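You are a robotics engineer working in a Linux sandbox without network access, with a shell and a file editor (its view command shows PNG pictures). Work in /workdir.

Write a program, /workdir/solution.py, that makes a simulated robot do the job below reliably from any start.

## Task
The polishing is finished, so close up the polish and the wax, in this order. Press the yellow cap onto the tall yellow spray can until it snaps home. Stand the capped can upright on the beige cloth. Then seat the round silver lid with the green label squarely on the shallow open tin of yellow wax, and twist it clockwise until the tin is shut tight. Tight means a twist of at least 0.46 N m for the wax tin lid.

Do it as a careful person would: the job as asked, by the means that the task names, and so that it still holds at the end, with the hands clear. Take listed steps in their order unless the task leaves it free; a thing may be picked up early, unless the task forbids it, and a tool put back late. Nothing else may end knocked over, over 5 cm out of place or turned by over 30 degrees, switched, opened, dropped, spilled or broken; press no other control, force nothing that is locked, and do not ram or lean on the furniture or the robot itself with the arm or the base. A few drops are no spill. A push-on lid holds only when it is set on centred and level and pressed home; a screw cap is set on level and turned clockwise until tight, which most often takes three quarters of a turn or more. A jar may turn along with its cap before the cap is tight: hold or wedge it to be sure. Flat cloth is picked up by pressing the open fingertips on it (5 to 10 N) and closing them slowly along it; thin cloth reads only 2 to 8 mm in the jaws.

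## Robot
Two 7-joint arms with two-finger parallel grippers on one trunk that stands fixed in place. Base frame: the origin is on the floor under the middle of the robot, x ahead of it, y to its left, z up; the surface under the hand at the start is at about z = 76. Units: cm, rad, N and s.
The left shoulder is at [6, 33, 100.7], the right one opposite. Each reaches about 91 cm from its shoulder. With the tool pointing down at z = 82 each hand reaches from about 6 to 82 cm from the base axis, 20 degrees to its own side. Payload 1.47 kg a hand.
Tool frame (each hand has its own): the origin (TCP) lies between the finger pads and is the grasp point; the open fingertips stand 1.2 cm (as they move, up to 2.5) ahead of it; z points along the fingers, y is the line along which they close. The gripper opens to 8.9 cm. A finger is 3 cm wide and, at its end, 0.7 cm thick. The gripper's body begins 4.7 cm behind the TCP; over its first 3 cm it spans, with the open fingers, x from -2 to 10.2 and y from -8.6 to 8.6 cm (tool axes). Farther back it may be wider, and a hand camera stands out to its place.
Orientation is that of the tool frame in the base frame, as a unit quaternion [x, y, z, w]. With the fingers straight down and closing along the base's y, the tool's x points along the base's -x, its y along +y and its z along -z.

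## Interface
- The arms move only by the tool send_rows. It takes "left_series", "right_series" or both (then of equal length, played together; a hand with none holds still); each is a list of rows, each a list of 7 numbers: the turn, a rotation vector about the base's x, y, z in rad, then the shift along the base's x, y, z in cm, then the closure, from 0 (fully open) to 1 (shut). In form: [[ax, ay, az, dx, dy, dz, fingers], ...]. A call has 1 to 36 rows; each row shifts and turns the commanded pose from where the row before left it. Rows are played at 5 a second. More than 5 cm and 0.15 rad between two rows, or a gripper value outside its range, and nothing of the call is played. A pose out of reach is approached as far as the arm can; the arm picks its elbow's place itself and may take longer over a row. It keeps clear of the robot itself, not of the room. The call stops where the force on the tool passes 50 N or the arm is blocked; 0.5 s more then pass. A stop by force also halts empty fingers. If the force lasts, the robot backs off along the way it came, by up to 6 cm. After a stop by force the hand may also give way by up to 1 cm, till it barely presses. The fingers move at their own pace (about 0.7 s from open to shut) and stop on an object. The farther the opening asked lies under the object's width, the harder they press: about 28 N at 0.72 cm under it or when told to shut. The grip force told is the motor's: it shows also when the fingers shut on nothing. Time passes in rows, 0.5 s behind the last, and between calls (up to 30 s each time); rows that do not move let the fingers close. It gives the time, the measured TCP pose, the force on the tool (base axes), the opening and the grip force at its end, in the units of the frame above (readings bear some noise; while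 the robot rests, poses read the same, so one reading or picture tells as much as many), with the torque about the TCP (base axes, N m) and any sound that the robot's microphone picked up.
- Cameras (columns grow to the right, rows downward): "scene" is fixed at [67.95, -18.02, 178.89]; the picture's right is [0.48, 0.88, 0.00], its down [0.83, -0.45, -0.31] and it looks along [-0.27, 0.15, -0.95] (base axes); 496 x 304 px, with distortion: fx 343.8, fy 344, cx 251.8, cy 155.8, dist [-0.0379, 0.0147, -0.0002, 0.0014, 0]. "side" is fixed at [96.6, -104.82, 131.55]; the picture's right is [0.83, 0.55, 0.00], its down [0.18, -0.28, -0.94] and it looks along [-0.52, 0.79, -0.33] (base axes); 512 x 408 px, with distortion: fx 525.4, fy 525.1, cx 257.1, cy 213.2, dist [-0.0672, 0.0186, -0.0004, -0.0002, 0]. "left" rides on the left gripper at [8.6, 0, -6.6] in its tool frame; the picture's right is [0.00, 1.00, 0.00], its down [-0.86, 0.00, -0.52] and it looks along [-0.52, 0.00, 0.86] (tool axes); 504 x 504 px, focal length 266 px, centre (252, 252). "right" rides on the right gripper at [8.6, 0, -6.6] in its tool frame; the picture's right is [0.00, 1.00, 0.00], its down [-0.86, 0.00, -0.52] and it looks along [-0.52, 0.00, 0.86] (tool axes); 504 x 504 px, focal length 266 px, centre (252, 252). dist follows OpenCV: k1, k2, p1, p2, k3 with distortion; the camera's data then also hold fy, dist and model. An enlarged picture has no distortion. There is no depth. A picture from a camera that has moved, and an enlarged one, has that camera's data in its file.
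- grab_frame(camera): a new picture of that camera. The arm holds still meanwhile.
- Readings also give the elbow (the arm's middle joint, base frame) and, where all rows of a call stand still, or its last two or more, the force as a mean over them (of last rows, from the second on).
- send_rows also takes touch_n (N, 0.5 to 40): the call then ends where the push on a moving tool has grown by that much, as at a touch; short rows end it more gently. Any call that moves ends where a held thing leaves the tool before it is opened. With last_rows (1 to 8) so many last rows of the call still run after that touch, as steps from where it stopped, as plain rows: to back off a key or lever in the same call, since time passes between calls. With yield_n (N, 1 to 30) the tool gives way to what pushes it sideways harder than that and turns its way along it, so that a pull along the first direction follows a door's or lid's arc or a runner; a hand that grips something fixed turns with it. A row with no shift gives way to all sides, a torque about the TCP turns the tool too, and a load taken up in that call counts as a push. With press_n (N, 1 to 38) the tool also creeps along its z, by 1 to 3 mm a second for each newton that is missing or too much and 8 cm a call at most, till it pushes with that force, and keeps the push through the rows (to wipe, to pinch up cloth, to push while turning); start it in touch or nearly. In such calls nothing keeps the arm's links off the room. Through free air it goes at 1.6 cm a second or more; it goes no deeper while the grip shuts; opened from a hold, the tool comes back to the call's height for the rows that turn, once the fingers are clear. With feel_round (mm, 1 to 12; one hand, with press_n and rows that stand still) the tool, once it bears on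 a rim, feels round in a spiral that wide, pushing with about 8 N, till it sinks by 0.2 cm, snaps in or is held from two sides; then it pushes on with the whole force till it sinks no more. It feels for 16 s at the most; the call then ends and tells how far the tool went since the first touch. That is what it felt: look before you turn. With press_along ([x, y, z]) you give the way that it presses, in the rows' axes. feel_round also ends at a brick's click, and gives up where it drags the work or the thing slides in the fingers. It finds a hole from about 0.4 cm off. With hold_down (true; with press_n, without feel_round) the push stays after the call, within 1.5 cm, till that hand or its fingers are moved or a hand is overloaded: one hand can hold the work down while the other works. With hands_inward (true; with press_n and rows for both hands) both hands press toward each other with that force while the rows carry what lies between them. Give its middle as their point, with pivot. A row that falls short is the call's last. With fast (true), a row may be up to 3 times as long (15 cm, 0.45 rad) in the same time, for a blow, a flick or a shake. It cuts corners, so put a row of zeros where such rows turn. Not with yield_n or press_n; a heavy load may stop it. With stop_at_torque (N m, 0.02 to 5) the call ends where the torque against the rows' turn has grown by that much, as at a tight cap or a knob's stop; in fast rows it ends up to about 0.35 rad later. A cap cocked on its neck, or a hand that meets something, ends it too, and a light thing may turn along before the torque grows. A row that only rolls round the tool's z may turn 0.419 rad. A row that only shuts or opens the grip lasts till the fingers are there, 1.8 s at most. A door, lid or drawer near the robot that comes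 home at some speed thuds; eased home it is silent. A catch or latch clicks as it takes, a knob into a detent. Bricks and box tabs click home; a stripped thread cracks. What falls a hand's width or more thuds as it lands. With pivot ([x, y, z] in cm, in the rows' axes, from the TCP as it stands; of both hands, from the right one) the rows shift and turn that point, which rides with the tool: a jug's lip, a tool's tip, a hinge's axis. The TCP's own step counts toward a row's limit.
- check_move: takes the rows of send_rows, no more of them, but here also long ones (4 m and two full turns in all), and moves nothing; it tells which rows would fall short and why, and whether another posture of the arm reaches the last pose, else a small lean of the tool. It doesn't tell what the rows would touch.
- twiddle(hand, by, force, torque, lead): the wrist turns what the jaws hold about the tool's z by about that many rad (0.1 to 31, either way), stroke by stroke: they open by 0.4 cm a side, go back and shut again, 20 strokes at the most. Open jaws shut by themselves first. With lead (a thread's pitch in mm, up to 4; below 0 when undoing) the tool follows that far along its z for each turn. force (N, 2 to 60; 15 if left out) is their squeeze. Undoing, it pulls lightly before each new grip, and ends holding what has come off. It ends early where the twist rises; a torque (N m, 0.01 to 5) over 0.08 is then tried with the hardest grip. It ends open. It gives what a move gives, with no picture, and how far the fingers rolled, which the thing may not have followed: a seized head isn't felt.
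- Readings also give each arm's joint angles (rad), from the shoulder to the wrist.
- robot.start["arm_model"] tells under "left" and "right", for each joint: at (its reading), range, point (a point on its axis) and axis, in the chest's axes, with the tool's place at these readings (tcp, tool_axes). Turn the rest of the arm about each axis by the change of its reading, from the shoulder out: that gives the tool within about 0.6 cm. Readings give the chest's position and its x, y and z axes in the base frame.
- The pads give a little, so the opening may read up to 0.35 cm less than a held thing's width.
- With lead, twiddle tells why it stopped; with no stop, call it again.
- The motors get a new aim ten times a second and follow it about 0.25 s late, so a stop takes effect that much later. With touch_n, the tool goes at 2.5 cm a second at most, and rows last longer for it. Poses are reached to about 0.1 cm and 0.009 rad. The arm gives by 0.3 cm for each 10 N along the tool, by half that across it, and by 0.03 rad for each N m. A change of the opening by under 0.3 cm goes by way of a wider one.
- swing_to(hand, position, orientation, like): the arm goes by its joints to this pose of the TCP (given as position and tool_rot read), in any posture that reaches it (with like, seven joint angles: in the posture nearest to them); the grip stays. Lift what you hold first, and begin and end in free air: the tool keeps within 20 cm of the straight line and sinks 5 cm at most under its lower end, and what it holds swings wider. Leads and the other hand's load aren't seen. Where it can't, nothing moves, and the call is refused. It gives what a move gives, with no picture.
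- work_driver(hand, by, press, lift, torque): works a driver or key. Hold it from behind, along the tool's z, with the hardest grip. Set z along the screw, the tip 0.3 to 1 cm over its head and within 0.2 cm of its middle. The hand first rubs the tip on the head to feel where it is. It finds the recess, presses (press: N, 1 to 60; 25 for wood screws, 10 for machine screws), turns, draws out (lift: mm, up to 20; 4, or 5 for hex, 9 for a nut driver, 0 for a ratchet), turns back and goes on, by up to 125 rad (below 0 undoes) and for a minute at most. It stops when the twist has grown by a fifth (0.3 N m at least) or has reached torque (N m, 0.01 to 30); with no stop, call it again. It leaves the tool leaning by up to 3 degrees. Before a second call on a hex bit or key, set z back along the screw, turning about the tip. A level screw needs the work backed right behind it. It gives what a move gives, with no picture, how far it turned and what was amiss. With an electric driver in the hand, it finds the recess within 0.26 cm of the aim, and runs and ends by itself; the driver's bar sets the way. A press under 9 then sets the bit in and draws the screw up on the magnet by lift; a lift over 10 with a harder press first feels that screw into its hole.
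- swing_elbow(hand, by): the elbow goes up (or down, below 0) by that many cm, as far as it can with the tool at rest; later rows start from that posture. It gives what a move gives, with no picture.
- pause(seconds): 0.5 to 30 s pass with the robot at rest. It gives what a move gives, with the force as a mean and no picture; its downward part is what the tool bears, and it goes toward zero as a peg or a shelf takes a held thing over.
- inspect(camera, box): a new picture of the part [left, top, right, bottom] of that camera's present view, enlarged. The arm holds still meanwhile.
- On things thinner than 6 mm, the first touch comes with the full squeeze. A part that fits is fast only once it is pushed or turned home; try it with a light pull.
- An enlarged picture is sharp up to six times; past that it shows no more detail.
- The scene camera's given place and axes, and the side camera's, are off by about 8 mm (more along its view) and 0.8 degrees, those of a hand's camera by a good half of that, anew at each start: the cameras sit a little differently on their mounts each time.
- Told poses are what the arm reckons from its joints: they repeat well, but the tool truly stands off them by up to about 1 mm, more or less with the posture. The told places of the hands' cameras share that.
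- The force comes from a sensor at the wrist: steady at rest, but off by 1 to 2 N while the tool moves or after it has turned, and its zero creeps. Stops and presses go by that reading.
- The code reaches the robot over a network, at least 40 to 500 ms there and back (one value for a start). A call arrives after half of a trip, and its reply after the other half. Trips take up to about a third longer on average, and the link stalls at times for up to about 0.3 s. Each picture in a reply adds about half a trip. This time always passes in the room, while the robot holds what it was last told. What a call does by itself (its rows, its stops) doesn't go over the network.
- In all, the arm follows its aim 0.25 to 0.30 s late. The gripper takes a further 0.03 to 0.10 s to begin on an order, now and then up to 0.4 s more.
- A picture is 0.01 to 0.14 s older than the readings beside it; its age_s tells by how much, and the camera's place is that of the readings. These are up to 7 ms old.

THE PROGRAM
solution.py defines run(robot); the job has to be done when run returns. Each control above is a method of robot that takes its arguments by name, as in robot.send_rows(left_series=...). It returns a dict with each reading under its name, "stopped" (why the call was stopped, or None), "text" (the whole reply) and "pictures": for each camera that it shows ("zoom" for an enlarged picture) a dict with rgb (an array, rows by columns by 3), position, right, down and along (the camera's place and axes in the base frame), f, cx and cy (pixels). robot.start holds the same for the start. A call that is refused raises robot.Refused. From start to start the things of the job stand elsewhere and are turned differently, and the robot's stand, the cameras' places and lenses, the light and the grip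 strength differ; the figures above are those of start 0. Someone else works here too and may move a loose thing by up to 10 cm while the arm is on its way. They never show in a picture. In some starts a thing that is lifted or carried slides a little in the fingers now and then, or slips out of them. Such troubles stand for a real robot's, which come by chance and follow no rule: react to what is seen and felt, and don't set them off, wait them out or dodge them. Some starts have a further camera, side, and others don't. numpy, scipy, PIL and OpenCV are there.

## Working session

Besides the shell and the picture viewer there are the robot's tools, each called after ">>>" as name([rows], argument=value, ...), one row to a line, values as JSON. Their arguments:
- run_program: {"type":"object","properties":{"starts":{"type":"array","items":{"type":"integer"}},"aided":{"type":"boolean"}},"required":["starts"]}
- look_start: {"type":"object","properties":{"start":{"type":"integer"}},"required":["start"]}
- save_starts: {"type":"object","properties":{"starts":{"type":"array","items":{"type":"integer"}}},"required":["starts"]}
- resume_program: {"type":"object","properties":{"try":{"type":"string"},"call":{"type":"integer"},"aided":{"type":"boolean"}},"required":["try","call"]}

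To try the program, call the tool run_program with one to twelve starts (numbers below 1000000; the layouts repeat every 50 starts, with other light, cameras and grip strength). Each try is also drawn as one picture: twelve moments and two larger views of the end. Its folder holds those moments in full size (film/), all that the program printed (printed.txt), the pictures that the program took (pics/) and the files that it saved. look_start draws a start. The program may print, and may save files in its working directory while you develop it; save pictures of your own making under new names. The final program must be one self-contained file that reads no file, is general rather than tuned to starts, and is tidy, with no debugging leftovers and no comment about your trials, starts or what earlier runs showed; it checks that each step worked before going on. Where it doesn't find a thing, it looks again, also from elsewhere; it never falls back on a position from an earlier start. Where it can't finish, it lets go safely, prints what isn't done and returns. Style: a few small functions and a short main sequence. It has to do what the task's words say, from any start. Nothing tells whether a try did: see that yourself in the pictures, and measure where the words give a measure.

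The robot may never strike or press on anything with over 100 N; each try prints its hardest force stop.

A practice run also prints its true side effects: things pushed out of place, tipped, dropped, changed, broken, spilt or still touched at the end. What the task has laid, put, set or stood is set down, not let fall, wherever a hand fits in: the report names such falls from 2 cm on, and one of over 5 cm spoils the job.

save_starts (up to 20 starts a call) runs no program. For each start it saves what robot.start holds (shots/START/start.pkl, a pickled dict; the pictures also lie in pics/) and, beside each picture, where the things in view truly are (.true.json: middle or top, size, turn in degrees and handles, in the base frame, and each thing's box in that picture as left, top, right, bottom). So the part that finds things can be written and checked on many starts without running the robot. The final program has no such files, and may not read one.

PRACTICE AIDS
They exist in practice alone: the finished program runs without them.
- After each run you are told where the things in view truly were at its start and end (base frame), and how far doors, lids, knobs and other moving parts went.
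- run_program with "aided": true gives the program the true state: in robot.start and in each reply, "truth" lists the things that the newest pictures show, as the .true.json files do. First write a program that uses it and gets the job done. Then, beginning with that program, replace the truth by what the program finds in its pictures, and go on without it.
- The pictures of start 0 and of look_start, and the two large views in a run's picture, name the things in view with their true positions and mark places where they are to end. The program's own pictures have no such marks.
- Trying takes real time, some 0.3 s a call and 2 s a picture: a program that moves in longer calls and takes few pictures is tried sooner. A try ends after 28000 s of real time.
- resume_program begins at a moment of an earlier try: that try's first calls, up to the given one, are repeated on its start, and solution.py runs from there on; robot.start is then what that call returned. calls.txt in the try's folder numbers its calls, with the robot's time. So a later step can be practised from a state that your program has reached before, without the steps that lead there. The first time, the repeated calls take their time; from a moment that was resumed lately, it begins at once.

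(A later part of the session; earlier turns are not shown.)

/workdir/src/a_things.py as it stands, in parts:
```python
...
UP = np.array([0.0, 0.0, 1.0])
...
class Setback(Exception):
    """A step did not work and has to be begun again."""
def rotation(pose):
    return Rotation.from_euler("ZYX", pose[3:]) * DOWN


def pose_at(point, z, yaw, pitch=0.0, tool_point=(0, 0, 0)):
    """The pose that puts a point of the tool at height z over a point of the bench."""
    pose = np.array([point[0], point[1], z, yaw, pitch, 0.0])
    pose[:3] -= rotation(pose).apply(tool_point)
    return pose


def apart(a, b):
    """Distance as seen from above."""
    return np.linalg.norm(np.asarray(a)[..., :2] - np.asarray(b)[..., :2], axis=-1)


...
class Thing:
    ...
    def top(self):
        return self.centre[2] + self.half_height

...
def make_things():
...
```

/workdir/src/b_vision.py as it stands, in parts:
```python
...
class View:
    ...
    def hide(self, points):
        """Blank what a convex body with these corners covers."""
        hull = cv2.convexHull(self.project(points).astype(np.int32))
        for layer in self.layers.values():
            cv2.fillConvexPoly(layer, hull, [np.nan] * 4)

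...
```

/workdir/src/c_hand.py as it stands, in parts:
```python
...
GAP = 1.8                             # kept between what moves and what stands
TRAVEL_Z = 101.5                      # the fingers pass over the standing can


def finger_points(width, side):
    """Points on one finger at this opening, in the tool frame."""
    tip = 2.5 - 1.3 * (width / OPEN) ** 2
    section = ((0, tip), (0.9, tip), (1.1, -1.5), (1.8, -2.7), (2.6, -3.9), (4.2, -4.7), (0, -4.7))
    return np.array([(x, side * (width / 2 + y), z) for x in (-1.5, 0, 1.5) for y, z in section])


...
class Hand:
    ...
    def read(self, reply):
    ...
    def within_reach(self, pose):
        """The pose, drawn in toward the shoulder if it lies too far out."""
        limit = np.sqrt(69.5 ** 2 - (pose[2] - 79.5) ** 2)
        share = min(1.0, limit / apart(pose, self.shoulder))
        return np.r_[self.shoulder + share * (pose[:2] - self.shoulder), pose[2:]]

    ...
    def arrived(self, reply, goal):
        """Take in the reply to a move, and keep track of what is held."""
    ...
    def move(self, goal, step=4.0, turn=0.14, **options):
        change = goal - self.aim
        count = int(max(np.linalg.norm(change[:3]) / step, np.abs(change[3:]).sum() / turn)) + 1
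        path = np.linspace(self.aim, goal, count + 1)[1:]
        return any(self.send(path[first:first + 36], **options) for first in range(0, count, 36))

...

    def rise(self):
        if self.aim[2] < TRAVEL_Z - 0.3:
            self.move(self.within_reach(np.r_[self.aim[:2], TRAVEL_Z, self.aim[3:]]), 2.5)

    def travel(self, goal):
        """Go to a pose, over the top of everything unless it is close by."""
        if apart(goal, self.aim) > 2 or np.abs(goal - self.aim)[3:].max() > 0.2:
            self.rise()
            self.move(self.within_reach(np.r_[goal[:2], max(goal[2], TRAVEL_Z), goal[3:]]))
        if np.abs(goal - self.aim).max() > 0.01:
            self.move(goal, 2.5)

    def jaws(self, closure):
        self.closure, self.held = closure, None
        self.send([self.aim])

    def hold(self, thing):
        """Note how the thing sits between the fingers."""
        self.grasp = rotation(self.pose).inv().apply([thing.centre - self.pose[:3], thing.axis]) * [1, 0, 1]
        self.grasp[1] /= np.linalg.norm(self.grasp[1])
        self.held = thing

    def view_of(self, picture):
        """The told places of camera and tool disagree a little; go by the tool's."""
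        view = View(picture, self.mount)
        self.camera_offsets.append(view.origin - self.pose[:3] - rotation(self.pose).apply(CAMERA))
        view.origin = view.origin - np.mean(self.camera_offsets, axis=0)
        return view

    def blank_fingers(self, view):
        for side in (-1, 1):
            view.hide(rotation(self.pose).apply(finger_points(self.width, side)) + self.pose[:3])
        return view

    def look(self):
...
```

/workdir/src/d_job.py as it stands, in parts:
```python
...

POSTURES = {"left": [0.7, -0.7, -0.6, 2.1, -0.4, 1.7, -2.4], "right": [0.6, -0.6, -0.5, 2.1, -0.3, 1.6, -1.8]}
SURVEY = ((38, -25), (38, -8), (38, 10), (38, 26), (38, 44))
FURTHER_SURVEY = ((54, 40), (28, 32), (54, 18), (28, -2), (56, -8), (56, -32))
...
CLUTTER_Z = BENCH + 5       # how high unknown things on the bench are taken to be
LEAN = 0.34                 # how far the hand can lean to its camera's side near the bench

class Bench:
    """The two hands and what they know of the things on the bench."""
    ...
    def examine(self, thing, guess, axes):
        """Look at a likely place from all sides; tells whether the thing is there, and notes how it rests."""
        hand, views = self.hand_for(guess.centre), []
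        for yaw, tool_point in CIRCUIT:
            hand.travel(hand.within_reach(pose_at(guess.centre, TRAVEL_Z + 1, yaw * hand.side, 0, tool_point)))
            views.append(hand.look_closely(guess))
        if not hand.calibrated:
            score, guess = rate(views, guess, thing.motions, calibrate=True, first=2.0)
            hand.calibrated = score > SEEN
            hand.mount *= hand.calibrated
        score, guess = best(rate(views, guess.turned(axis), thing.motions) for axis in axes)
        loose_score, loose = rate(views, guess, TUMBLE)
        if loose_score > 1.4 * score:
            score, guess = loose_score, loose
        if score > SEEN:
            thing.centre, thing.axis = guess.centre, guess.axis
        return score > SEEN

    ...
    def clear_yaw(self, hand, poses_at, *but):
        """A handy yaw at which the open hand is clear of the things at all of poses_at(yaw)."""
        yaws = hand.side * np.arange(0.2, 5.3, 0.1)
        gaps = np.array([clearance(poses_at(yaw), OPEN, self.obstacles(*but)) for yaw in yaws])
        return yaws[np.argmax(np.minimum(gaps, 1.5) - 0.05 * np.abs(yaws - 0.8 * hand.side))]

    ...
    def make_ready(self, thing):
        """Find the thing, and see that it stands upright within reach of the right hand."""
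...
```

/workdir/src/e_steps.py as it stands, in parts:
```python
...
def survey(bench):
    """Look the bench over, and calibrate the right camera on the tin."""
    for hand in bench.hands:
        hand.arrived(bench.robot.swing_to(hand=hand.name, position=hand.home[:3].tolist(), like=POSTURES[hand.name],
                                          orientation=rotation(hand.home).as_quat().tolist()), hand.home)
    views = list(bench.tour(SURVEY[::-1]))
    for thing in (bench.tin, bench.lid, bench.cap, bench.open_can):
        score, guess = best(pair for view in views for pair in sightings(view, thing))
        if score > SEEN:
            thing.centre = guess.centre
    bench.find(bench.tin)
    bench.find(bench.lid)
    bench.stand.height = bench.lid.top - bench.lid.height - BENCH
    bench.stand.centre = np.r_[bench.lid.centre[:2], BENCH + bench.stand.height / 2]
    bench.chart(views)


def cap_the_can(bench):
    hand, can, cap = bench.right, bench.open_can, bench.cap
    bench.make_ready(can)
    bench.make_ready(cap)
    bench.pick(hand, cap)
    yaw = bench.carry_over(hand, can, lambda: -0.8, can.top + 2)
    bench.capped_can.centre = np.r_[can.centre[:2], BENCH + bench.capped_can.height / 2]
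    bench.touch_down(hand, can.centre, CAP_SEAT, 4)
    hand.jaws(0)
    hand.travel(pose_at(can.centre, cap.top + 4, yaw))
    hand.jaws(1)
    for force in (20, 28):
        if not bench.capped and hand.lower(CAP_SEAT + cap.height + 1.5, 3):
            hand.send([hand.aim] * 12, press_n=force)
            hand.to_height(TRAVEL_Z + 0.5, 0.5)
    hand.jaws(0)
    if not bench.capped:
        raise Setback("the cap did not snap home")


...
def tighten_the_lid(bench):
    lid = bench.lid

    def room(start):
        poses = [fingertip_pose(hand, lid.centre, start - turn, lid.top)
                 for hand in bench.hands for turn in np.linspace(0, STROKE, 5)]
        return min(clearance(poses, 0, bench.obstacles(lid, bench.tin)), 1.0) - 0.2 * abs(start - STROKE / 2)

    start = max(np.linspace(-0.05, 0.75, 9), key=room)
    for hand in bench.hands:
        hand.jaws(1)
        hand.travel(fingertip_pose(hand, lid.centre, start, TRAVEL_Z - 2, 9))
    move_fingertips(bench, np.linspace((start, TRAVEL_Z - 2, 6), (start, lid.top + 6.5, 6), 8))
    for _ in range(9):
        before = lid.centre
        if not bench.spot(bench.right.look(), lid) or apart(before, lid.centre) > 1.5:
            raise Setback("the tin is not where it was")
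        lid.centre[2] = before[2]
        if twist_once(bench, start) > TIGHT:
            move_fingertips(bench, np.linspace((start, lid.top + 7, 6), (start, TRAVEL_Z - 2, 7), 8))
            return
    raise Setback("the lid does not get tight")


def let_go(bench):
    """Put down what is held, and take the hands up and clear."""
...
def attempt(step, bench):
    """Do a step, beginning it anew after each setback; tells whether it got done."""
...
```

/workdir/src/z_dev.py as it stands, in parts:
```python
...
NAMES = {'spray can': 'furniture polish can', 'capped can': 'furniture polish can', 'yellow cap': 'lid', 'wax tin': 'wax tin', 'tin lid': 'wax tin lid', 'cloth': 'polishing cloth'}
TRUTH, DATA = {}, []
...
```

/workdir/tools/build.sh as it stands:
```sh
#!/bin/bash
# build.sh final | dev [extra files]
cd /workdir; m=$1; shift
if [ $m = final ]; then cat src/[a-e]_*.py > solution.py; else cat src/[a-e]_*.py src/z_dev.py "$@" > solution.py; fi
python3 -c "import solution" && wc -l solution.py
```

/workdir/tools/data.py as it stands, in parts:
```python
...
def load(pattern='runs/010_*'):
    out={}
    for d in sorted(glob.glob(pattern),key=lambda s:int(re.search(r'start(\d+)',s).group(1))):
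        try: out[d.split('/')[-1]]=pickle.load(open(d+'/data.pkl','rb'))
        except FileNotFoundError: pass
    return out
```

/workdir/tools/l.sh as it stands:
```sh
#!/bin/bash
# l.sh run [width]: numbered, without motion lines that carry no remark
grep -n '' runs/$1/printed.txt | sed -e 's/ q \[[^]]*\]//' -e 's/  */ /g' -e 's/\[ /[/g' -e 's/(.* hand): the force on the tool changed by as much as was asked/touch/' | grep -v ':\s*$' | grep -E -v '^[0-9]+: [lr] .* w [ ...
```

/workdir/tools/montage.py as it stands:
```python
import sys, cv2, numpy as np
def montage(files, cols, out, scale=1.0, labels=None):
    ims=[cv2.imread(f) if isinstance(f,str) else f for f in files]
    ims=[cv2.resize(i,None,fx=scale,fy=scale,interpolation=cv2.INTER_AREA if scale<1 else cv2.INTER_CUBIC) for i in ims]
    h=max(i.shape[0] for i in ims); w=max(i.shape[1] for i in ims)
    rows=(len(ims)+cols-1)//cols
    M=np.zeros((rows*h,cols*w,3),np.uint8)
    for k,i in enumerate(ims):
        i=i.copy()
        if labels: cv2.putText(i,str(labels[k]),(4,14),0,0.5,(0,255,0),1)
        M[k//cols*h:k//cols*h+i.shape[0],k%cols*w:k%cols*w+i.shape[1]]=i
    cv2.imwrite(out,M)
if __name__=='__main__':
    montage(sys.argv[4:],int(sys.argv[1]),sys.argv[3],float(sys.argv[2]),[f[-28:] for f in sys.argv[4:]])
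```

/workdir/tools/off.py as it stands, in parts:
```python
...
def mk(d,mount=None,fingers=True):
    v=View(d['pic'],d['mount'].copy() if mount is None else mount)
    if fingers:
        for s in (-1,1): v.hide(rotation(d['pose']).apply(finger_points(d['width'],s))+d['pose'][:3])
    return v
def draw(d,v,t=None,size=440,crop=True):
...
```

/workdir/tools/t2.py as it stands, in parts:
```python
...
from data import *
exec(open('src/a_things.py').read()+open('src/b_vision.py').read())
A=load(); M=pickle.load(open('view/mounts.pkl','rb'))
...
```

```bash
cd /workdir && python3 - <<'E'
import pickle,numpy as np
np.set_printoptions(suppress=True,precision=2,linewidth=200)
s=pickle.load(open('shots/0/start.pkl','rb'))
m=s['arm_model']
for h in ('left','right'):
    print(h,{k:(v if k!='joints' else None) for k,v in m[h].items()} if isinstance(m[h],dict) else None)
    for j in m[h]['joints']: print('  ',j)
E
grep -E '^   r' runs/012_start2/printed.txt | head -42 | sed -E 's/ f \[.* q / q /; s/ +/ /g' | cut -c1-110
```

```text
left {'at': [0.92014, -0.26913, -0.24452, 1.78041, -0.0644, 1.62333, -2.46144], 'range': [[-3.05433, 3.05433], [-2.02458, 2.05949], [-3.05433, 3.05433], [-0.05236, 3.15905], [-3.05433, 3.05433], [-1.65806, 3.10669], [-3.05433, 3.05433]], 'point': [[6.0, 33.0, 0.0], [6.0, 33.0, 0.0], [1.28, 39.2, 28.24], [5.27, 36.06, 29.6], [31.85, 15.18, 39.09], [31.85, 15.18, 39.09], [37.75, 10.4, 29.39]], 'axis': [[0.0, 0.0, -1.0], [0.7956, 0.6058, 0.0], [0.1611, -0.2116, -0.964], [0.6306, 0.7734, -0.0644], [-0.7761, 0.6285, -0.0517], [0.6293, 0.7772, -0.0001], [0.0007, -0.0004, 1.0]], 'slides': [False, False, False, False, False, False, False], 'tcp': [37.74, 10.41, 14.41], 'tool_axes': [[-1.0, 0.0005, 0.0007], [0.0005, 1.0, 0.0004], [-0.0007, 0.0004, -1.0]]}
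 r 2.0 [ 32.99 -33.97 110.01 -0.7 -0.01 0. ] q [ 0.85 -0.87 -0.5 2.24 -0.38 1.7 -1.99]
 r 13.4 [ 38.06 10.03 110.96 -0.2 -0. -0. ] q [ 1.16 0.24 -0.27 1.34 0.06 1.57 -2.05]
 r 15.5 [ 38.04 -7.96 110.92 -0.2 0. 0. ] q [ 1.15 -0.26 -0.41 1.88 -0.1 1.5 -2.18]
 r 17.4 [ 38.03 -24.94 110.94 -0.2 0. 0. ] q [ 1.01 -0.6 -0.53 2.08 -0.29 1.59 -2.38]
 r 23.2 [ 38.53 -8.18 111.02 -0.2 -0. -0. ] q [ 1.13 -0.25 -0.41 1.86 -0.1 1.51 -2.2 ]
 r 24.9 [ 42.67 -7.17 107.44 -0.3 0. 0. ] q [ 1.09 -0.12 -0.45 1.85 -0.05 1.4 -2.19]
 r 27.9 [ 39.5 -9.83 102.47 -1.6 -0. -0. ] q [ 1. -0.25 -0.35 2.12 -0.09 1.26 -0.86]
 r 31.0 [ 49.5 -7.84 102.47 -3.1 -0. -0. ] q [ 0.85 0.09 -0.34 1.78 0.03 1.28 0.46]
 r 33.9 [ 39.14 -7.93 102.49 1.88 0. -0. ] q [ 0.92 -0.22 -0.25 2.1 -0.06 1.25 1.96]
 r 41.5 [ 33.3 8.16 110.83 -0.2 -0. 0. ] q [ 1.11 0.07 -0.13 1.56 0.01 1.52 -1.96]
 r 42.4 [ 33.38 8.26 111.02 -0.2 -0. 0. ] q [ 1.11 0.07 -0.13 1.55 0.01 1.52 -1.96]
 r 44.2 [ 37.05 8.98 107.5 -0.3 -0. 0. ] q [ 1.07 0.15 -0.15 1.54 0.02 1.44 -1.93]
 r 47.2 [ 33.87 6.28 102.5 -1.6 -0. 0. ] q [ 1.1 0.01 -0.14 1.86 0. 1.27 -0.59]
 r 50.3 [ 43.9 8.21 102.51 -3.1 -0. 0. ] q [ 1.09 0.3 -0.32 1.51 0.1 1.35 0.72]
 r 53.2 [ 33.56 8.11 102.49 1.88 -0. -0. ] q [ 1.28 0.06 -0.31 1.81 0.02 1.27 2.23]
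 r 59.7 [ 33.05 -34.02 110.08 -0.7 0.01 0. ] q [ 1.6 -1.3 -0.64 2.15 -0.72 2.09 -1.46]
 r 108.6 [ 26.24 23.12 111.23 -0.2 0. -0. ] q [ 1.39 0.54 -0.3 0.9 0.16 1.72 -1.79]
 r 109.5 [ 25.97 23.11 110.84 -0.2 0.01 -0. ] q [ 1.4 0.53 -0.3 0.93 0.16 1.71 -1.78]
 r 113.2 [ 30.25 24.03 107.5 -0.3 -0.01 0. ] q [ 1.33 0.61 -0.31 0.91 0.17 1.65 -1.75]
 r 116.2 [ 27.05 21.32 102.56 -1.6 -0. -0. ] q [ 1.59 0.41 -0.51 1.38 0.2 1.4 -0.46]
 r 119.3 [ 36.99 23.29 102.49 -3.1 -0.01 0.01] q [ 1.4 0.76 -0.69 0.9 0.46 1.61 0.84]
 r 122.4 [ 26.72 23.22 102.57 1.88 -0.01 -0. ] q [ 1.87 0.63 -1.01 1.27 0.53 1.5 2.19]
 r 129.7 [ 28.3 -20.16 110.91 -0.2 -0. 0. ] q [ 2.22 -1.34 -0.59 2.15 -0.71 2.16 -1.32]
 r 130.7 [ 28.33 -20. 110.98 -0.2 0. 0. ] q [ 2.22 -1.33 -0.59 2.14 -0.71 2.15 -1.32]
 r 133.7 [ 33.11 -19.14 107.45 -0.31 0. 0. ] q [ 2.21 -1.38 -0.72 2.15 -0.85 2.1 -1.32]
 r 136.7 [ 29.94 -21.84 102.47 -1.6 -0. 0. ] q [ 1.79 -1.28 -0.73 2.42 -0.72 1.83 -0.21]
 r 139.8 [ 39.95 -19.9 102.49 -3.11 -0.01 0. ] q [ 1.64 -0.79 -0.93 2.21 -0.61 1.5 0.9 ]
 r 142.7 [ 29.66 -19.95 102.44 1.88 -0. 0. ] q [ 1.2 -0.85 -0.48 2.48 -0.36 1.47 2.17]
 r 144.7 [ 29.68 -19.95 102.47 1.88 -0. 0. ] q [ 1.2 -0.85 -0.48 2.47 -0.36 1.47 2.16]
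 r 150.6 [ 35.87 -19.92 101.43 -0.81 -0. 0. ] q [ 2.06 -1.4 -0.87 2.28 -0.94 1.95 -0.94]
 r 152.7 [ 35.96 -19.99 84.21 -0.8 -0. -0. ] q [ 1.92 -1.61 -1.29 2.58 -1.35 1.76 -0.96]
 r 153.9 [ 35.98 -20.17 83.42 -0.8 0. 0. ] q [ 1.91 -1.62 -1.31 2.6 -1.37 1.74 -0.96]
 r 157.8 [ 36.05 -20.13 78.76 -0.8 0. 0. ] q [ 1.88 -1.63 -1.47 2.62 -1.51 1.68 -0.98]
 r 159.7 [ 36.04 -20.12 78.77 -0.8 0. 0. ] q [ 1.88 -1.63 -1.47 2.62 -1.51 1.68 -0.98]
 r 160.8 [ 36.01 -20.11 80.54 -0.8 0. 0. ] q [ 1.89 -1.63 -1.41 2.62 -1.46 1.71 -0.97]
 r 165.1 [31.7 1.42 83.2 -0.8 -0. 0. ] q [ 2.7 -1.51 -1.4 2.25 -1.41 1.67 -0.52]
 r 166.6 [31.66 1.38 83.87 -0.8 0. 0. ] q [ 2.7 -1.5 -1.38 2.25 -1.4 1.67 -0.52]
 r 169.4 [32.16 12.9 96.13 -0.8 0. 0. ] q [ 3.06 -0.83 -1.59 1.75 -0.84 1.43 -0.73] right hand out of reach, a
 r 170.8 [32.19 12.81 91.85 -0.8 -0. -0. ] q [ 3.06 -0.95 -1.6 1.81 -0.96 1.41 -0.67]
 r 171.9 [32.24 12.88 91.79 -0.81 -0. -0. ] q [ 3.06 -0.93 -1.61 1.81 -0.95 1.4 -0.67] right hand out of reach
 r 173.0 [32.2 12.95 91.92 -0.86 0.01 0.01] q [ 3.05 -0.9 -1.62 1.83 -0.93 1.36 -0.63] right hand out of reach
 r 176.5 [32.43 12.87 88.17 -0.87 0.01 0.01] q [ 3.06 -1.03 -1.63 1.86 -1.06 1.37 -0.56] right hand out of reaTraceback (most recent call last):
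  File "<stdin>", line 7, in <module>
KeyError: 'joints'
```

```bash
cd /workdir && cat tools/data.py; cat > /tmp/g.py <<'E'
exec(open('tools/off.py').read())
N={'spray can':'furniture polish can','capped can':'furniture polish can','yellow cap':'lid','tin lid':'wax tin lid'}
np.set_printoptions(suppress=True,precision=2,linewidth=200)
for r in sorted(glob.glob('runs/01[12]_*')):
    D=pickle.load(open(r+'/data.pkl','rb'))
    for i,d in enumerate(D):
        if d.get('held') and N[d['held'][0]] in d['truth'] and d['held'][0]!='tin lid':
            o=d['truth'][N[d['held'][0]]]
            off=rotation(d['pose']).inv().apply(np.array(o['centre'])-d['pose'][:3])
            print(r[5:],i,d['hand'][0],d['held'][0],off,o.get('tilt'),'z',round(d['pose'][2],1))
E
python3 /tmp/g.py
```

```text
import pickle,glob,re,numpy as np
np.set_printoptions(suppress=True, precision=2, linewidth=200)
def load(pattern='runs/010_*'):
    out={}
    for d in sorted(glob.glob(pattern),key=lambda s:int(re.search(r'start(\d+)',s).group(1))):
        try: out[d.split('/')[-1]]=pickle.load(open(d+'/data.pkl','rb'))
        except FileNotFoundError: pass
    return out
011_start0 21 l spray can [-1.19 -0.    7.8 ] 1 z 93.6
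011_start9 21 l spray can [0.21 0.04 5.68] 0 z 93.4
011_start9 33 r yellow cap [-0.01 -0.06  0.11] 0 z 99.8
011_start9 41 r capped can [0.11 0.05 7.79] 0 z 103.5
011_start9 42 r capped can [0.19 0.05 7.82] 0 z 100.9
011_start9 50 r capped can [ 0.02 -0.01  7.85] 0 z 100.4
011_start9 51 r capped can [0.09 0.01 7.81] 1 z 101.2
011_start9 59 r capped can [0.   0.11 7.76] 0 z 100.5
012_start1 21 l spray can [0.02 0.06 5.73] 1 z 93.2
012_start1 33 r yellow cap [0.04 0.04 0.19] 0 z 83.2
012_start1 34 r yellow cap [ 0.08 -0.02  0.24] 0 z 100.2
012_start1 35 r yellow cap [0.07 0.01 0.22] 0 z 102.1
012_start1 36 r yellow cap [0.09 0.08 0.17] 0 z 100.4
012_start1 44 r capped can [0.07 0.07 7.66] 0 z 97.5
012_start1 45 r capped can [0.07 0.08 7.65] 0 z 96.6
012_start1 46 r capped can [0.08 0.12 7.6 ] 0 z 101.6
012_start1 47 r capped can [0.09 0.08 7.67] 0 z 97.4
012_start1 55 r capped can [-0.03  0.09  7.6 ] 0 z 100.1
012_start2 21 l spray can [-0.04  0.03  7.31] 0 z 93.2
012_start2 33 r yellow cap [ 0.13 -0.02  0.1 ] 0 z 83.2
012_start4 21 l spray can [ 0.02 -0.    5.64] 0 z 93.0
012_start4 33 r yellow cap [0.03 0.01 0.06] 0 z 83.0
012_start4 34 r yellow cap [-0.11 -0.07  0.04] 0 z 92.5
012_start4 35 r yellow cap [-0.07  0.06  0.07] 0 z 80.5
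012_start4 47 r yellow cap [-0.17 -0.1   0.13] 1 z 99.3
012_start4 48 r yellow cap [ 0.07 -0.14  0.12] 1 z 100.2
012_start4 56 r capped can [ 0.06 -0.02  7.66] 0 z 95.3
012_start4 57 r capped can [ 0.11 -0.05  7.65] 0 z 95.4
012_start4 58 r capped can [0.12 0.04 7.66] 0 z 100.5
012_start7 21 l spray can [-2.15  0.22  7.03] 22 z 93.1
012_start7 22 l spray can [-2.15  0.41  6.66] 22 z 92.8
012_start7 23 l spray can [-1.99  0.07  6.23] 22 z 92.3
012_start7 30 l spray can [-0.04 -0.02  5.74] 0 z 93.2
012_start7 42 r yellow cap [0.06 0.06 0.16] 1 z 87.8
012_start7 43 r yellow cap [-0.08  0.01  0.06] 1 z 91.1
012_start7 55 r yellow cap [-0.04 -0.02  0.14] 0 z 100.2
012_start7 63 r capped can [-0.04 -0.03  7.68] 0 z 95.2
012_start7 64 r capped can [-0.08 -0.02  7.68] 0 z 95.2
012_start7 65 r capped can [-0.01 -0.01  7.65] 0 z 100.4
```

```bash
cd /workdir && cat > /tmp/g.py <<'E'
exec(open('tools/off.py').read())
T={t.name:t for t in make_things()}
ims=[];lab=[]
for r,idx in (('012_start1',(33,34,44,46,72)),('012_start2',(21,33)),('012_start7',(21,))):
    D=pickle.load(open(f'runs/{r}/data.pkl','rb'))
    for i in idx:
        d=D[i]; v=mk(d); n,c,a=d['held']; t=replace(T[n],centre=c,axis=a)
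        ims.append(draw(d,v,t,500,crop=False)); lab.append(f'{r} {i}')
montage(ims,4,'view/inhand.png',1.0,lab)
E
python3 /tmp/g.py
```

```text
(no output)
```

View /workdir/view/inhand.png

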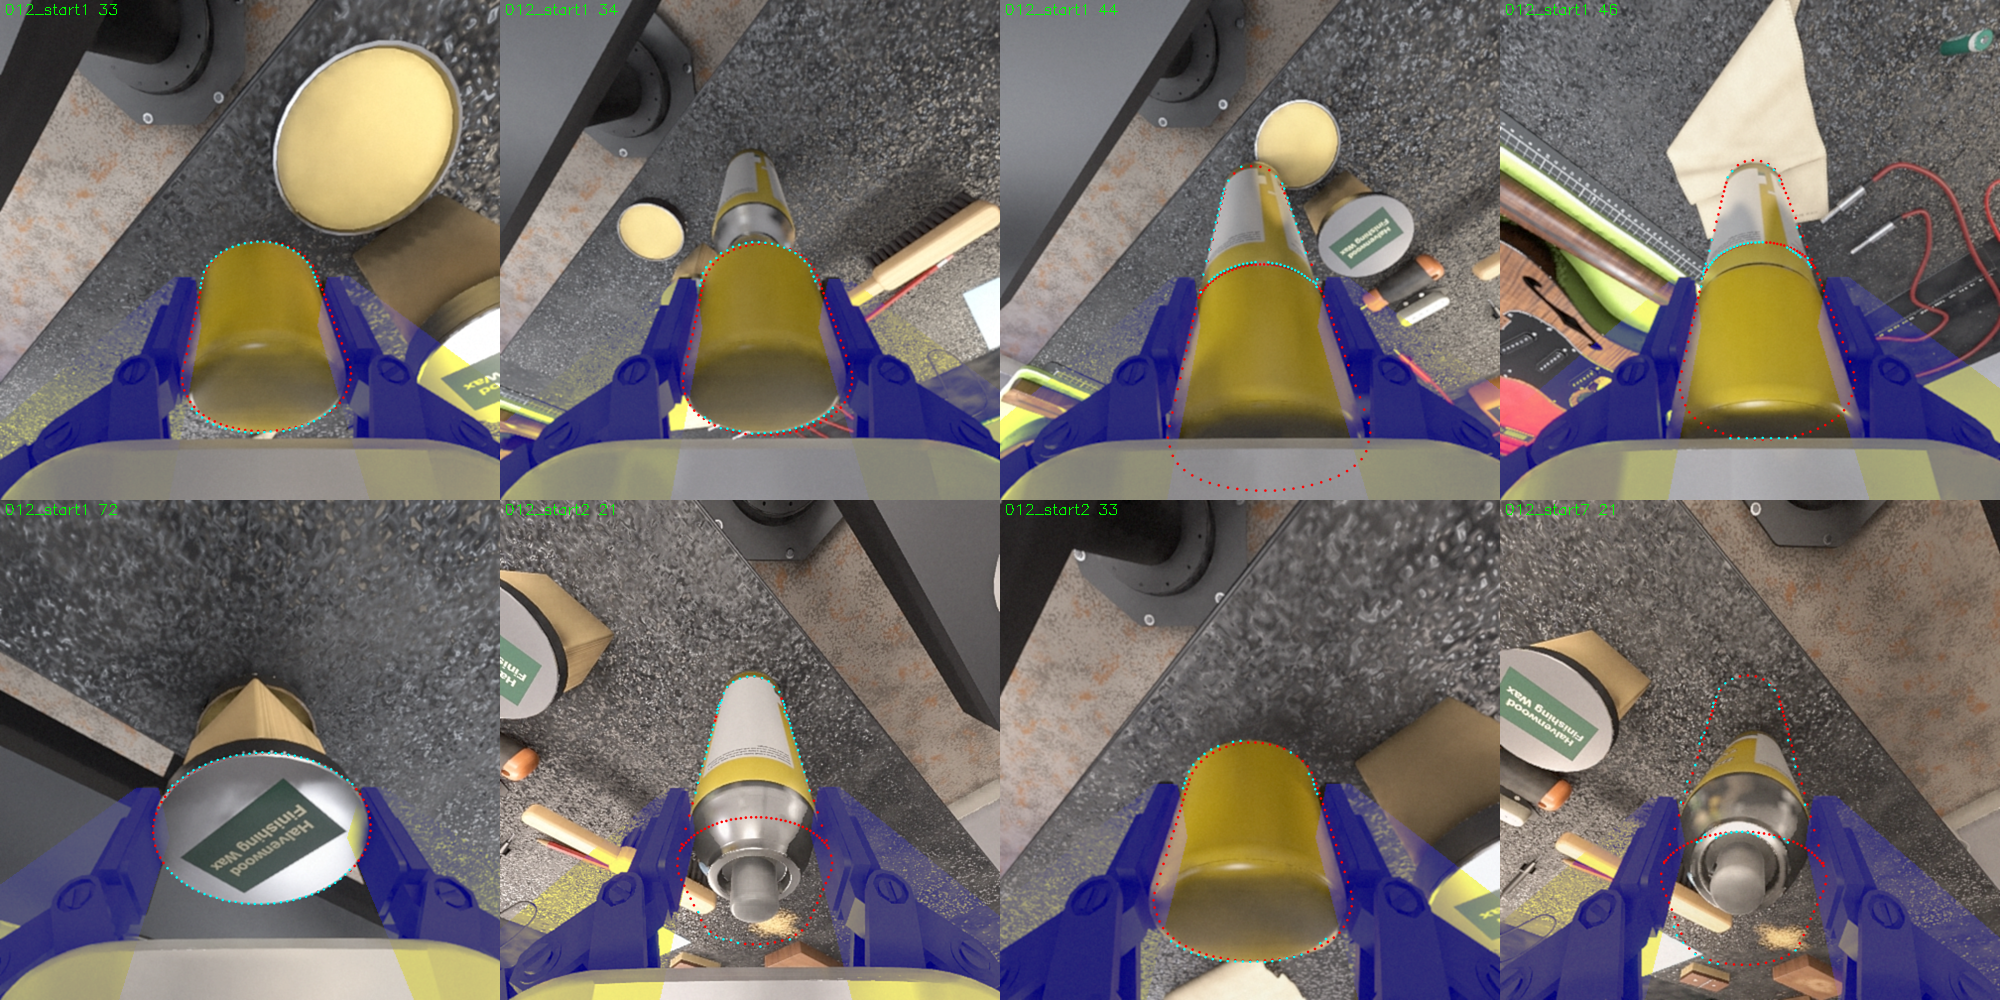

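```bash
cd /workdir && python3 - <<'E'
import re
def sub(f,a,b,n=1):
    s=open(f).read(); assert s.count(a)>=1,(f,a); open(f,'w').write(s.replace(a,b) if n==0 else s.replace(a,b,n))
c='src/c_hand.py'; d='src/d_job.py'; e='src/e_steps.py'
sub(c,'''TRAVEL_Z = 101.5                      # the fingers pass over the standing can
''','''CLEAR_Z = 102.5                       # the fingers pass over the standing can
SWING_Z = 106.5                       # they still do where a swing sinks
''')
sub(c,'''    def rise(self):
        if self.aim[2] < TRAVEL_Z - 0.3:
            self.move(self.within_reach(np.r_[self.aim[:2], TRAVEL_Z, self.aim[3:]]), 2.5)

    def travel(self, goal):
        """Go to a pose, over the top of everything unless it is close by."""
        if apart(goal, self.aim) > 2 or np.abs(goal - self.aim)[3:].max() > 0.2:
            self.rise()
            self.move(self.within_reach(np.r_[goal[:2], max(goal[2], TRAVEL_Z), goal[3:]]))
        if np.abs(goal - self.aim).max() > 0.01:
            self.move(goal, 2.5)
''','''    def high_over(self, pose):
        return self.within_reach(np.r_[pose[:2], max(pose[2], SWING_Z), pose[3:]])

    def rise(self):
        if self.aim[2] < SWING_Z - 0.3:
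            self.move(self.high_over(self.aim), 2.5)

    def swing(self, goal):
        """Go by the joints, into the posture that has the elbow on top."""
        bearing = -self.side * np.arctan2(*(goal[:2] - self.shoulder)[::-1])
        like = [bearing + 0.15, 0, -0.15, 1.8, 0, 1.5, bearing + self.side * goal[3] - np.pi]
        self.arrived(self.robot.swing_to(hand=self.name, position=goal[:3].tolist(), like=np.array(like).tolist(),
                                         orientation=rotation(goal).as_quat().tolist()), goal)

    def travel(self, goal):
        """Go to a pose, over the top of everything unless it is close by."""
        if apart(goal, self.aim) > 2 or np.abs(goal - self.aim)[3:].max() > 0.2:
            self.rise()
            self.swing(self.high_over(goal))
        if np.abs(goal - self.aim).max() > 0.3 and self.move(goal, 0.5, touch_n=8):
            raise Setback(f"the {self.name} hand met something on its way")
''')
sub(c,'''            view.hide(rotation(self.pose).apply(finger_points(self.width, side)) + self.pose[:3])
        return view''','''            view.hide(rotation(self.pose).apply(finger_points(self.width, side)) + self.pose[:3])
        view.hide(rotation(self.pose).apply(list(product((0, 3.9), (-8, 8), (-8, -4.4)))) + self.pose[:3])
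        return view''')
sub(d,'''POSTURES = {"left": [0.7, -0.7, -0.6, 2.1, -0.4, 1.7, -2.4], "right": [0.6, -0.6, -0.5, 2.1, -0.3, 1.6, -1.8]}
''','')
sub(d,'''LEAN = 0.34 ''','''SQUARE = np.pi / 2          # a yaw square to the bench, and so clear of the corners of the lid's stand
LEAN = 0.34 ''')
sub(d,'''            hand.travel(hand.within_reach(pose_at(guess.centre, TRAVEL_Z + 1, yaw * hand.side, 0, tool_point)))''',
'''            go = hand.move if views else hand.travel
            go(hand.within_reach(pose_at(guess.centre, CLEAR_Z, yaw * hand.side, 0, tool_point)))''')
sub(d,'np.abs(yaws - 0.8 * hand.side)','np.abs(yaws - SQUARE * hand.side)')
sub(e,'''    for hand in bench.hands:
        hand.arrived(bench.robot.swing_to(hand=hand.name, position=hand.home[:3].tolist(), like=POSTURES[hand.name],
                                          orientation=rotation(hand.home).as_quat().tolist()), hand.home)
''','')
sub(e,'lambda: -0.8','lambda: -SQUARE',0)
sub(e,'TRAVEL_Z + 0.5','CLEAR_Z')
sub(e,'TRAVEL_Z - 2','CLEAR_Z - 3',0)
E
cat > tools/sub.py <<'E'
def sub(f,a,b,n=1):
    s=open(f).read(); assert s.count(a)>=1,(f,a); open(f,'w').write(s.replace(a,b) if n==0 else s.replace(a,b,n))
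A,B,C,D,E_,Z=['src/'+n+'.py' for n in ('a_things','b_vision','c_hand','d_job','e_steps','z_dev')]
E
mkdir -p exp; cat > exp/grips.py <<'E'

def experiment(robot):
    bench = Bench(robot); hand = bench.right
    rng = np.random.default_rng(int(abs(robot.start['right_position'][0]) * 1000))
    survey(bench)
    def grips(thing, xs, zs, ps):
        for k in range(7):
            c = np.array(TRUTH[NAMES[thing.name]]['centre'], float); c[2] = thing.centre[2]; thing.centre = c.copy(); thing.axis = UP.copy()
            dx, dz, p = (0, 0, 0) if k == 0 else (rng.uniform(-xs, xs), rng.uniform(0, zs), rng.uniform(*ps) * (k % 2))
            g = pose_at(c, c[2] + thing.grip, -SQUARE, p, (dx, 0, dz))
            hand.travel(np.r_[g[:2], g[2] + 0.5, g[3:]]); hand.move(g); hand.jaws(1); hand.hold(thing)
            hand.view_of(robot.grab_frame(camera='right')['pictures']['right'])
            DATA[-1]['slip'] = (dx, dz, p)
            hand.jaws(0)
        hand.rise()
    bench.make_ready(bench.open_can); grips(bench.open_can, 1.1, 1.8, (-0.3, 0.4))
    bench.make_ready(bench.cap); grips(bench.cap, 1.1, 2.0, (-0.3, 0.4))
    bench.make_ready(bench.lid); grips(bench.lid, 1.1, 1.0, (-0.3, 0.4))
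    attempt(cap_the_can, bench)
    bench.make_ready(bench.capped_can); grips(bench.capped_can, 1.1, 2.3, (-0.15, 0.15))
    for step in (stand_can_on_cloth, seat_the_lid, tighten_the_lid):
        if not attempt(step, bench): break
    let_go(bench)
E
bash tools/build.sh dev exp/grips.py
```

```text
1035 solution.py
```

>>> run_program(starts=[1,2,4,7], aided=true)

```text
start 1: the program ran to its end; ended at 1563 s after 848 calls; force stops 0; side effects: none; picture: runs/013_start1/film.png
truly, at the start (base frame, cm): furniture polish can middle [46.3, 43.7, 85.7], turned 28.0 degrees; polishing cloth middle [56.6, -27.0, 76.8], its own corners [[50.5, -14.0, 76.1], [58.4, -29.1, 76.1], [60.8, -39.9, 76.1], [70.4, -25.9, 76.1]], 70% lying open; wax tin middle [31.1, 8.7, 77.1], turned -85.0 degrees; wax tin lid middle [40.0, 8.0, 83.5], turned -90.0 degrees; lid middle [36.0, -20.0, 78.6], turned -90.0 degrees; maple test block middle [40.0, 8.0, 79.5], turned -90.0 degrees; bench brush middle [56.8, 26.9, 78.3], turned -90.0 degrees; cross screwdriver middle [54.5, 2.0, 77.5], turned -86.0 degrees
truly, at the end (base frame, cm): furniture polish can middle [58.1, -27.9, 85.9], turned 27.0 degrees; polishing cloth middle [56.6, -27.0, 76.6], its own corners [[50.6, -13.9, 76.1], [58.2, -29.1, 76.0], [60.9, -39.9, 76.1], [70.4, -25.9, 76.3]], 70% lying open; wax tin middle [31.1, 8.7, 77.1], turned -85.0 degrees; lid middle [58.0, -27.7, 95.1], turned -84.0 degrees; guitar neck middle [58.9, -50.7, 78.7], turned -90.0 degrees; bench brush middle [56.8, 26.9, 78.3], turned -90.0 degrees
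truly, parts that move: second tuning key turns from 0 (shut) to 360 (open) degrees: 0 at the start, 0 to 0 on the way, 0 at the end; third tuning key turns from 0 (shut) to 360 (open) degrees: 0 at the start, 0 to 0 on the way, 0 at the end; fourth tuning key turns from 0 (shut) to 360 (open) degrees: -0 at the start, -0 to -0 on the way, -0 at the end; fifth tuning key turns from 0 (shut) to 360 (open) degrees: 0 at the start, 0 to 0 on the way, 0 at the end; first tuning key turns from 0 (shut) to 360 (open) degrees: 0 at the start, 0 to 0 on the way, 0 at the end; sixth tuning key turns from 0 (shut) to 360 (open) degrees: -0 at the start, -0 to -0 on the way, -0 at the end; meter dial turns from 0 (shut) to 110 (open) degrees: 0 at the start, 0 to 0 on the way, 0 at the end

start 2: the program ran to its end; ended at 798 s after 452 calls; force stops 0; side effects: none; picture: runs/013_start2/film.png
truly, at the start (base frame, cm): furniture polish can middle [30.5, 28.6, 85.7], turned 83.0 degrees; polishing cloth middle [56.6, -27.0, 76.8], its own corners [[50.6, -14.0, 76.1], [58.4, -29.1, 76.1], [60.9, -39.9, 76.1], [70.4, -25.9, 76.1]], 70% lying open; wax tin middle [45.8, -8.4, 77.1], turned 94.0 degrees; wax tin lid middle [40.0, 8.0, 83.5], turned -90.0 degrees; guitar neck middle [58.9, -50.7, 78.7], turned -90.0 degrees; guitar end jack plug middle [70.0, -22.9, 76.7], turned 179.0 degrees; maple test block middle [40.0, 8.0, 79.5], turned -90.0 degrees; lid middle [36.0, -20.0, 78.6], turned -90.0 degrees; amp end jack plug middle [77.0, -23.0, 76.7], turned 178.0 degrees; penlight battery middle [64.0, -6.5, 78.5], turned -90.0 degrees; first tuning key middle [78.6, -55.4, 79.6], turned to 0.0 degrees (shut 0.0, open 360.0); cross screwdriver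 middle [54.5, 2.0, 77.5], turned -86.0 degrees
truly, at the end (base frame, cm): furniture polish can middle [57.5, -27.4, 85.9], turned 81.0 degrees; polishing cloth middle [56.6, -27.0, 76.6], its own corners [[50.6, -13.9, 76.1], [58.1, -29.2, 76.0], [60.9, -39.9, 76.1], [70.4, -25.9, 76.1]], 70% lying open; wax tin middle [45.8, -8.2, 77.1], turned 76.0 degrees; lid middle [57.5, -27.2, 95.1], turned -90.0 degrees; wax tin lid middle [45.8, -8.2, 78.1], turned 139.0 degrees; guitar neck middle [58.9, -50.7, 78.7], turned -90.0 degrees; bench brush middle [56.8, 26.9, 78.3], turned -90.0 degrees
truly, parts that move: first tuning key turns from 0 (shut) to 360 (open) degrees: 0 at the start, 0 to 0 on the way, 0 at the end; second tuning key turns from 0 (shut) to 360 (open) degrees: 0 at the start, 0 to 0 on the way, 0 at the end; third tuning key turns from 0 (shut) to 360 (open) degrees: 0 at the start, 0 to 0 on the way, 0 at the end; fourth tuning key turns from 0 (shut) to 360 (open) degrees: -0 at the start, -0 to -0 on the way, -0 at the end

start 4: the program ran to its end; ended at 136 s after 80 calls; force stops 0; side effects: none; picture: runs/013_start4/film.png
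truly, at the start (base frame, cm): furniture polish can middle [45.4, 28.2, 85.7], turned 175.0 degrees; polishing cloth middle [66.6, -22.0, 76.8], its own corners [[60.5, -9.0, 76.1], [68.4, -24.1, 76.1], [70.9, -34.9, 76.1], [80.4, -20.9, 76.1]], 70% lying open; wax tin middle [47.1, -25.4, 77.1], turned 86.0 degrees; lid middle [46.0, -15.0, 78.6], turned -90.0 degrees; wax tin lid middle [50.0, 13.0, 83.5], turned -90.0 degrees; maple test block middle [50.0, 13.0, 79.5], turned -90.0 degrees
truly, at the end (base frame, cm): furniture polish can middle [40.0, 18.9, 85.7], turned 175.0 degrees; polishing cloth middle [66.6, -22.0, 76.8], its own corners [[60.5, -9.0, 76.1], [68.4, -24.1, 76.1], [70.9, -34.9, 76.1], [80.4, -20.9, 76.1]], 70% lying open; wax tin middle [47.1, -25.4, 77.1], turned 86.0 degrees; wax tin lid middle [50.0, 13.0, 83.5], turned -90.0 degrees; maple test block middle [50.0, 13.0, 79.5], turned -90.0 degrees; cross screwdriver middle [64.5, 7.0, 77.5], turned -86.0 degrees; bench brush middle [66.8, 31.9, 78.3], turned -90.0 degrees; spare pickup middle [70.5, 12.0, 76.8], turned -90.0 degrees; lid middle [46.0, -15.0, 78.6], turned -90.0 degrees

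start 7: the program ran to its end; ended at 438 s after 198 calls; force stops 0; side effects: none; picture: runs/013_start7/film.png
truly, at the start (base frame, cm): furniture polish can middle [47.5, 41.3, 85.7], turned 20.0 degrees; polishing cloth middle [66.6, -27.0, 76.8], its own corners [[60.5, -14.0, 76.1], [68.4, -29.1, 76.1], [70.8, -39.9, 76.1], [80.4, -25.9, 76.1]], 70% lying open; wax tin middle [43.6, -10.1, 77.1], turned 37.0 degrees; wax tin lid middle [50.0, 8.0, 83.5], turned -90.0 degrees; lid middle [46.0, -20.0, 78.6], turned -90.0 degrees; maple test block middle [50.0, 8.0, 79.5], turned -90.0 degrees
truly, at the end (base frame, cm): furniture polish can middle [41.8, 18.1, 85.7], turned 21.0 degrees; polishing cloth middle [66.6, -27.0, 76.8], its own corners [[60.5, -14.0, 76.1], [68.4, -29.1, 76.1], [70.8, -39.9, 76.1], [80.4, -25.9, 76.1]], 70% lying open; wax tin middle [43.6, -10.1, 77.1], turned 37.0 degrees; wax tin lid middle [50.0, 8.0, 83.5], turned -90.0 degrees; maple test block middle [50.0, 8.0, 79.5], turned -90.0 degrees; cross screwdriver middle [64.5, 2.0, 77.5], turned -86.0 degrees; spare pickup middle [70.5, 7.0, 76.8], turned -90.0 degrees; bench brush middle [66.8, 26.9, 78.3], turned -90.0 degrees; lid middle [45.9, -20.0, 78.6], turned -90.0 degrees; penlight battery middle [74.0, -6.5, 78.5], turned -90.0 degrees; pencil middle [74.5, 25.5, 76.4], turned -81.0 degrees
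```

```bash
cd /workdir; for s in 4 7; do echo == $s; bash tools/l.sh 013_start$s 220 | grep -v '^[0-9]*: *\(File\|\^\|r = f\|try\)' | tail -9; done; echo == 2; bash tools/l.sh 013_start2 170 | grep -v 'touch_n=8$' | tail -48
```

```text
== 4
72: ~~~~~~~~~~^^^^^^^^^^^^^^^^^^^^^^
74: self.arrived(self.robot.swing_to(hand=self.name, position=goal[:3].tolist(), like=np.array(like).tolist(),
75: ~~~~~~~~~~~~~~~~~~~^^^^^^^^^^^^^^^^^^^^^^^^^^^^^^^^^^^^^^^^^^^^^^^^^^^^^^^^^^^^^^^^^^^^^^^^^^
76: orientation=rotation(goal).as_quat().tolist()), goal)
79: rep = getattr(s.r, name)(**kw)
82: ~~~~~~~~~~~~^^
85:Refused: it found no way there; nothing moved
== 7
166: ~~~~~~~~~~^^^^^^^^^^^^^^^^^^^^^^
168: self.arrived(self.robot.swing_to(hand=self.name, position=goal[:3].tolist(), like=np.array(like).tolist(),
169: ~~~~~~~~~~~~~~~~~~~^^^^^^^^^^^^^^^^^^^^^^^^^^^^^^^^^^^^^^^^^^^^^^^^^^^^^^^^^^^^^^^^^^^^^^^^^^
170: orientation=rotation(goal).as_quat().tolist()), goal)
173: rep = getattr(s.r, name)(**kw)
176: ~~~~~~~~~~~~^^
179:Refused: it found no way there; nothing moved
== 2
279:# examine p97 True [0.17, 0.33] capped can [57.56 -27.31 86.99] tilt 1.3 ERR [0.06 0.09 1.09] true tilt 1
286:# examine p102 True [0.94, 0.95] wax tin [45.83 -8.38 77.1 ] tilt 0.0 ERR [0.03 0.02 0. ] true tilt 0
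293:# examine p107 True [0.55, 0.62] tin lid [39.96 8.02 83.52] tilt 0.0 ERR [-0.04 0.02 0.02] true tilt 0
299:# spot p108 True [0.55, 0.46] tin lid [39.9 7.91 83.52] tilt 0.0 ERR [-0.1 -0.09 0.02] true tilt 0
305:# check_grasp p109 [0.52, 0.46] [-0.32 -0. 0.4 0.04 0. -1. ] tin lid [46.15 -8.47 85.43] tilt 2.4 ERR [0.45 -0.07 -0.27] true tilt 1
306:# spot p109 True [0.52, 0.97] wax tin [45.84 -8.48 77.1 ] tilt 0.0 ERR [0.04 -0.08 0. ] true tilt 0
308: r 673.7 [45.57 -8.37 78.75 -0.3 0.04 0.01] f [-0.4 -0.2 -0.2] t [0.03 -0.06 0. ] w 8.4 17.6 touch_n=3 stopped in row 26 touch
318:# examine p114 True [0.59, 0.58] tin lid [45.62 -8.26 78.09] tilt 0.0 ERR [0.02 0.04 -0.11] true tilt 0
328:# move_fingertips -0.01 tin 82.0 lid -140.0
329:# spot p115 True [0.59, 0.61] tin lid [45.66 -8.18 78.22] tilt 0.0 ERR [0.06 0.12 0.02] true tilt 0
332:# move_fingertips 0.05 tin 82.0 lid -140.0
335:# move_fingertips 0.00 tin 82.0 lid -140.0
338:# move_fingertips -0.07 tin 82.0 lid -138.0
341:# move_fingertips -0.00 tin 82.0 lid -143.0
344:# move_fingertips 0.04 tin 82.0 lid -150.0
347:# move_fingertips 0.04 tin 82.0 lid -157.0
350:# move_fingertips 0.04 tin 82.0 lid -162.0
353:# move_fingertips 0.08 tin 81.0 lid -168.0
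356:# move_fingertips 0.11 tin 81.0 lid -172.0
359:# move_fingertips 0.08 tin 81.0 lid -177.0
362:# move_fingertips 0.00 tin 81.0 lid -178.0
365:# move_fingertips 0.00 tin 81.0 lid -178.0
366:# twist_once 0.08
367:# spot p116 True [0.59, 0.64] tin lid [45.63 -8.13 78.19] tilt 0.0 ERR [0.03 0.07 0.09] true tilt 0
370:# move_fingertips 0.00 tin 81.0 lid -178.0
373:# move_fingertips -0.01 tin 81.0 lid -178.0
376:# move_fingertips -0.10 tin 81.0 lid -177.0
379:# move_fingertips 0.04 tin 81.0 lid 179.0
382:# move_fingertips 0.10 tin 81.0 lid 171.0
385:# move_fingertips 0.11 tin 81.0 lid 164.0
388:# move_fingertips 0.14 tin 81.0 lid 161.0
391:# move_fingertips 0.22 tin 81.0 lid 157.0
394:# move_fingertips 0.34 tin 80.0 lid 153.0
397:# move_fingertips 0.45 tin 79.0 lid 149.0
400:# move_fingertips -0.02 tin 79.0 lid 149.0
403:# move_fingertips 0.01 tin 79.0 lid 149.0
404:# twist_once 0.46
405:# spot p117 True [0.59, 0.64] tin lid [45.69 -8.16 78.16] tilt 0.0 ERR [0.09 0.04 0.06] true tilt 0
408:# move_fingertips 0.03 tin 79.0 lid 149.0
411:# move_fingertips 0.01 tin 79.0 lid 149.0
414:# move_fingertips -0.14 tin 79.0 lid 149.0
417:# move_fingertips 0.19 tin 79.0 lid 149.0
420:# move_fingertips 0.49 tin 78.0 lid 145.0
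423:# move_fingertips 0.71 tin 77.0 lid 140.0
426:# move_fingertips -0.05 tin 76.0 lid 139.0
429:# move_fingertips -0.01 tin 76.0 lid 139.0
430:# twist_once 0.76
433:# move_fingertips -0.04 tin 76.0 lid 139.0
```

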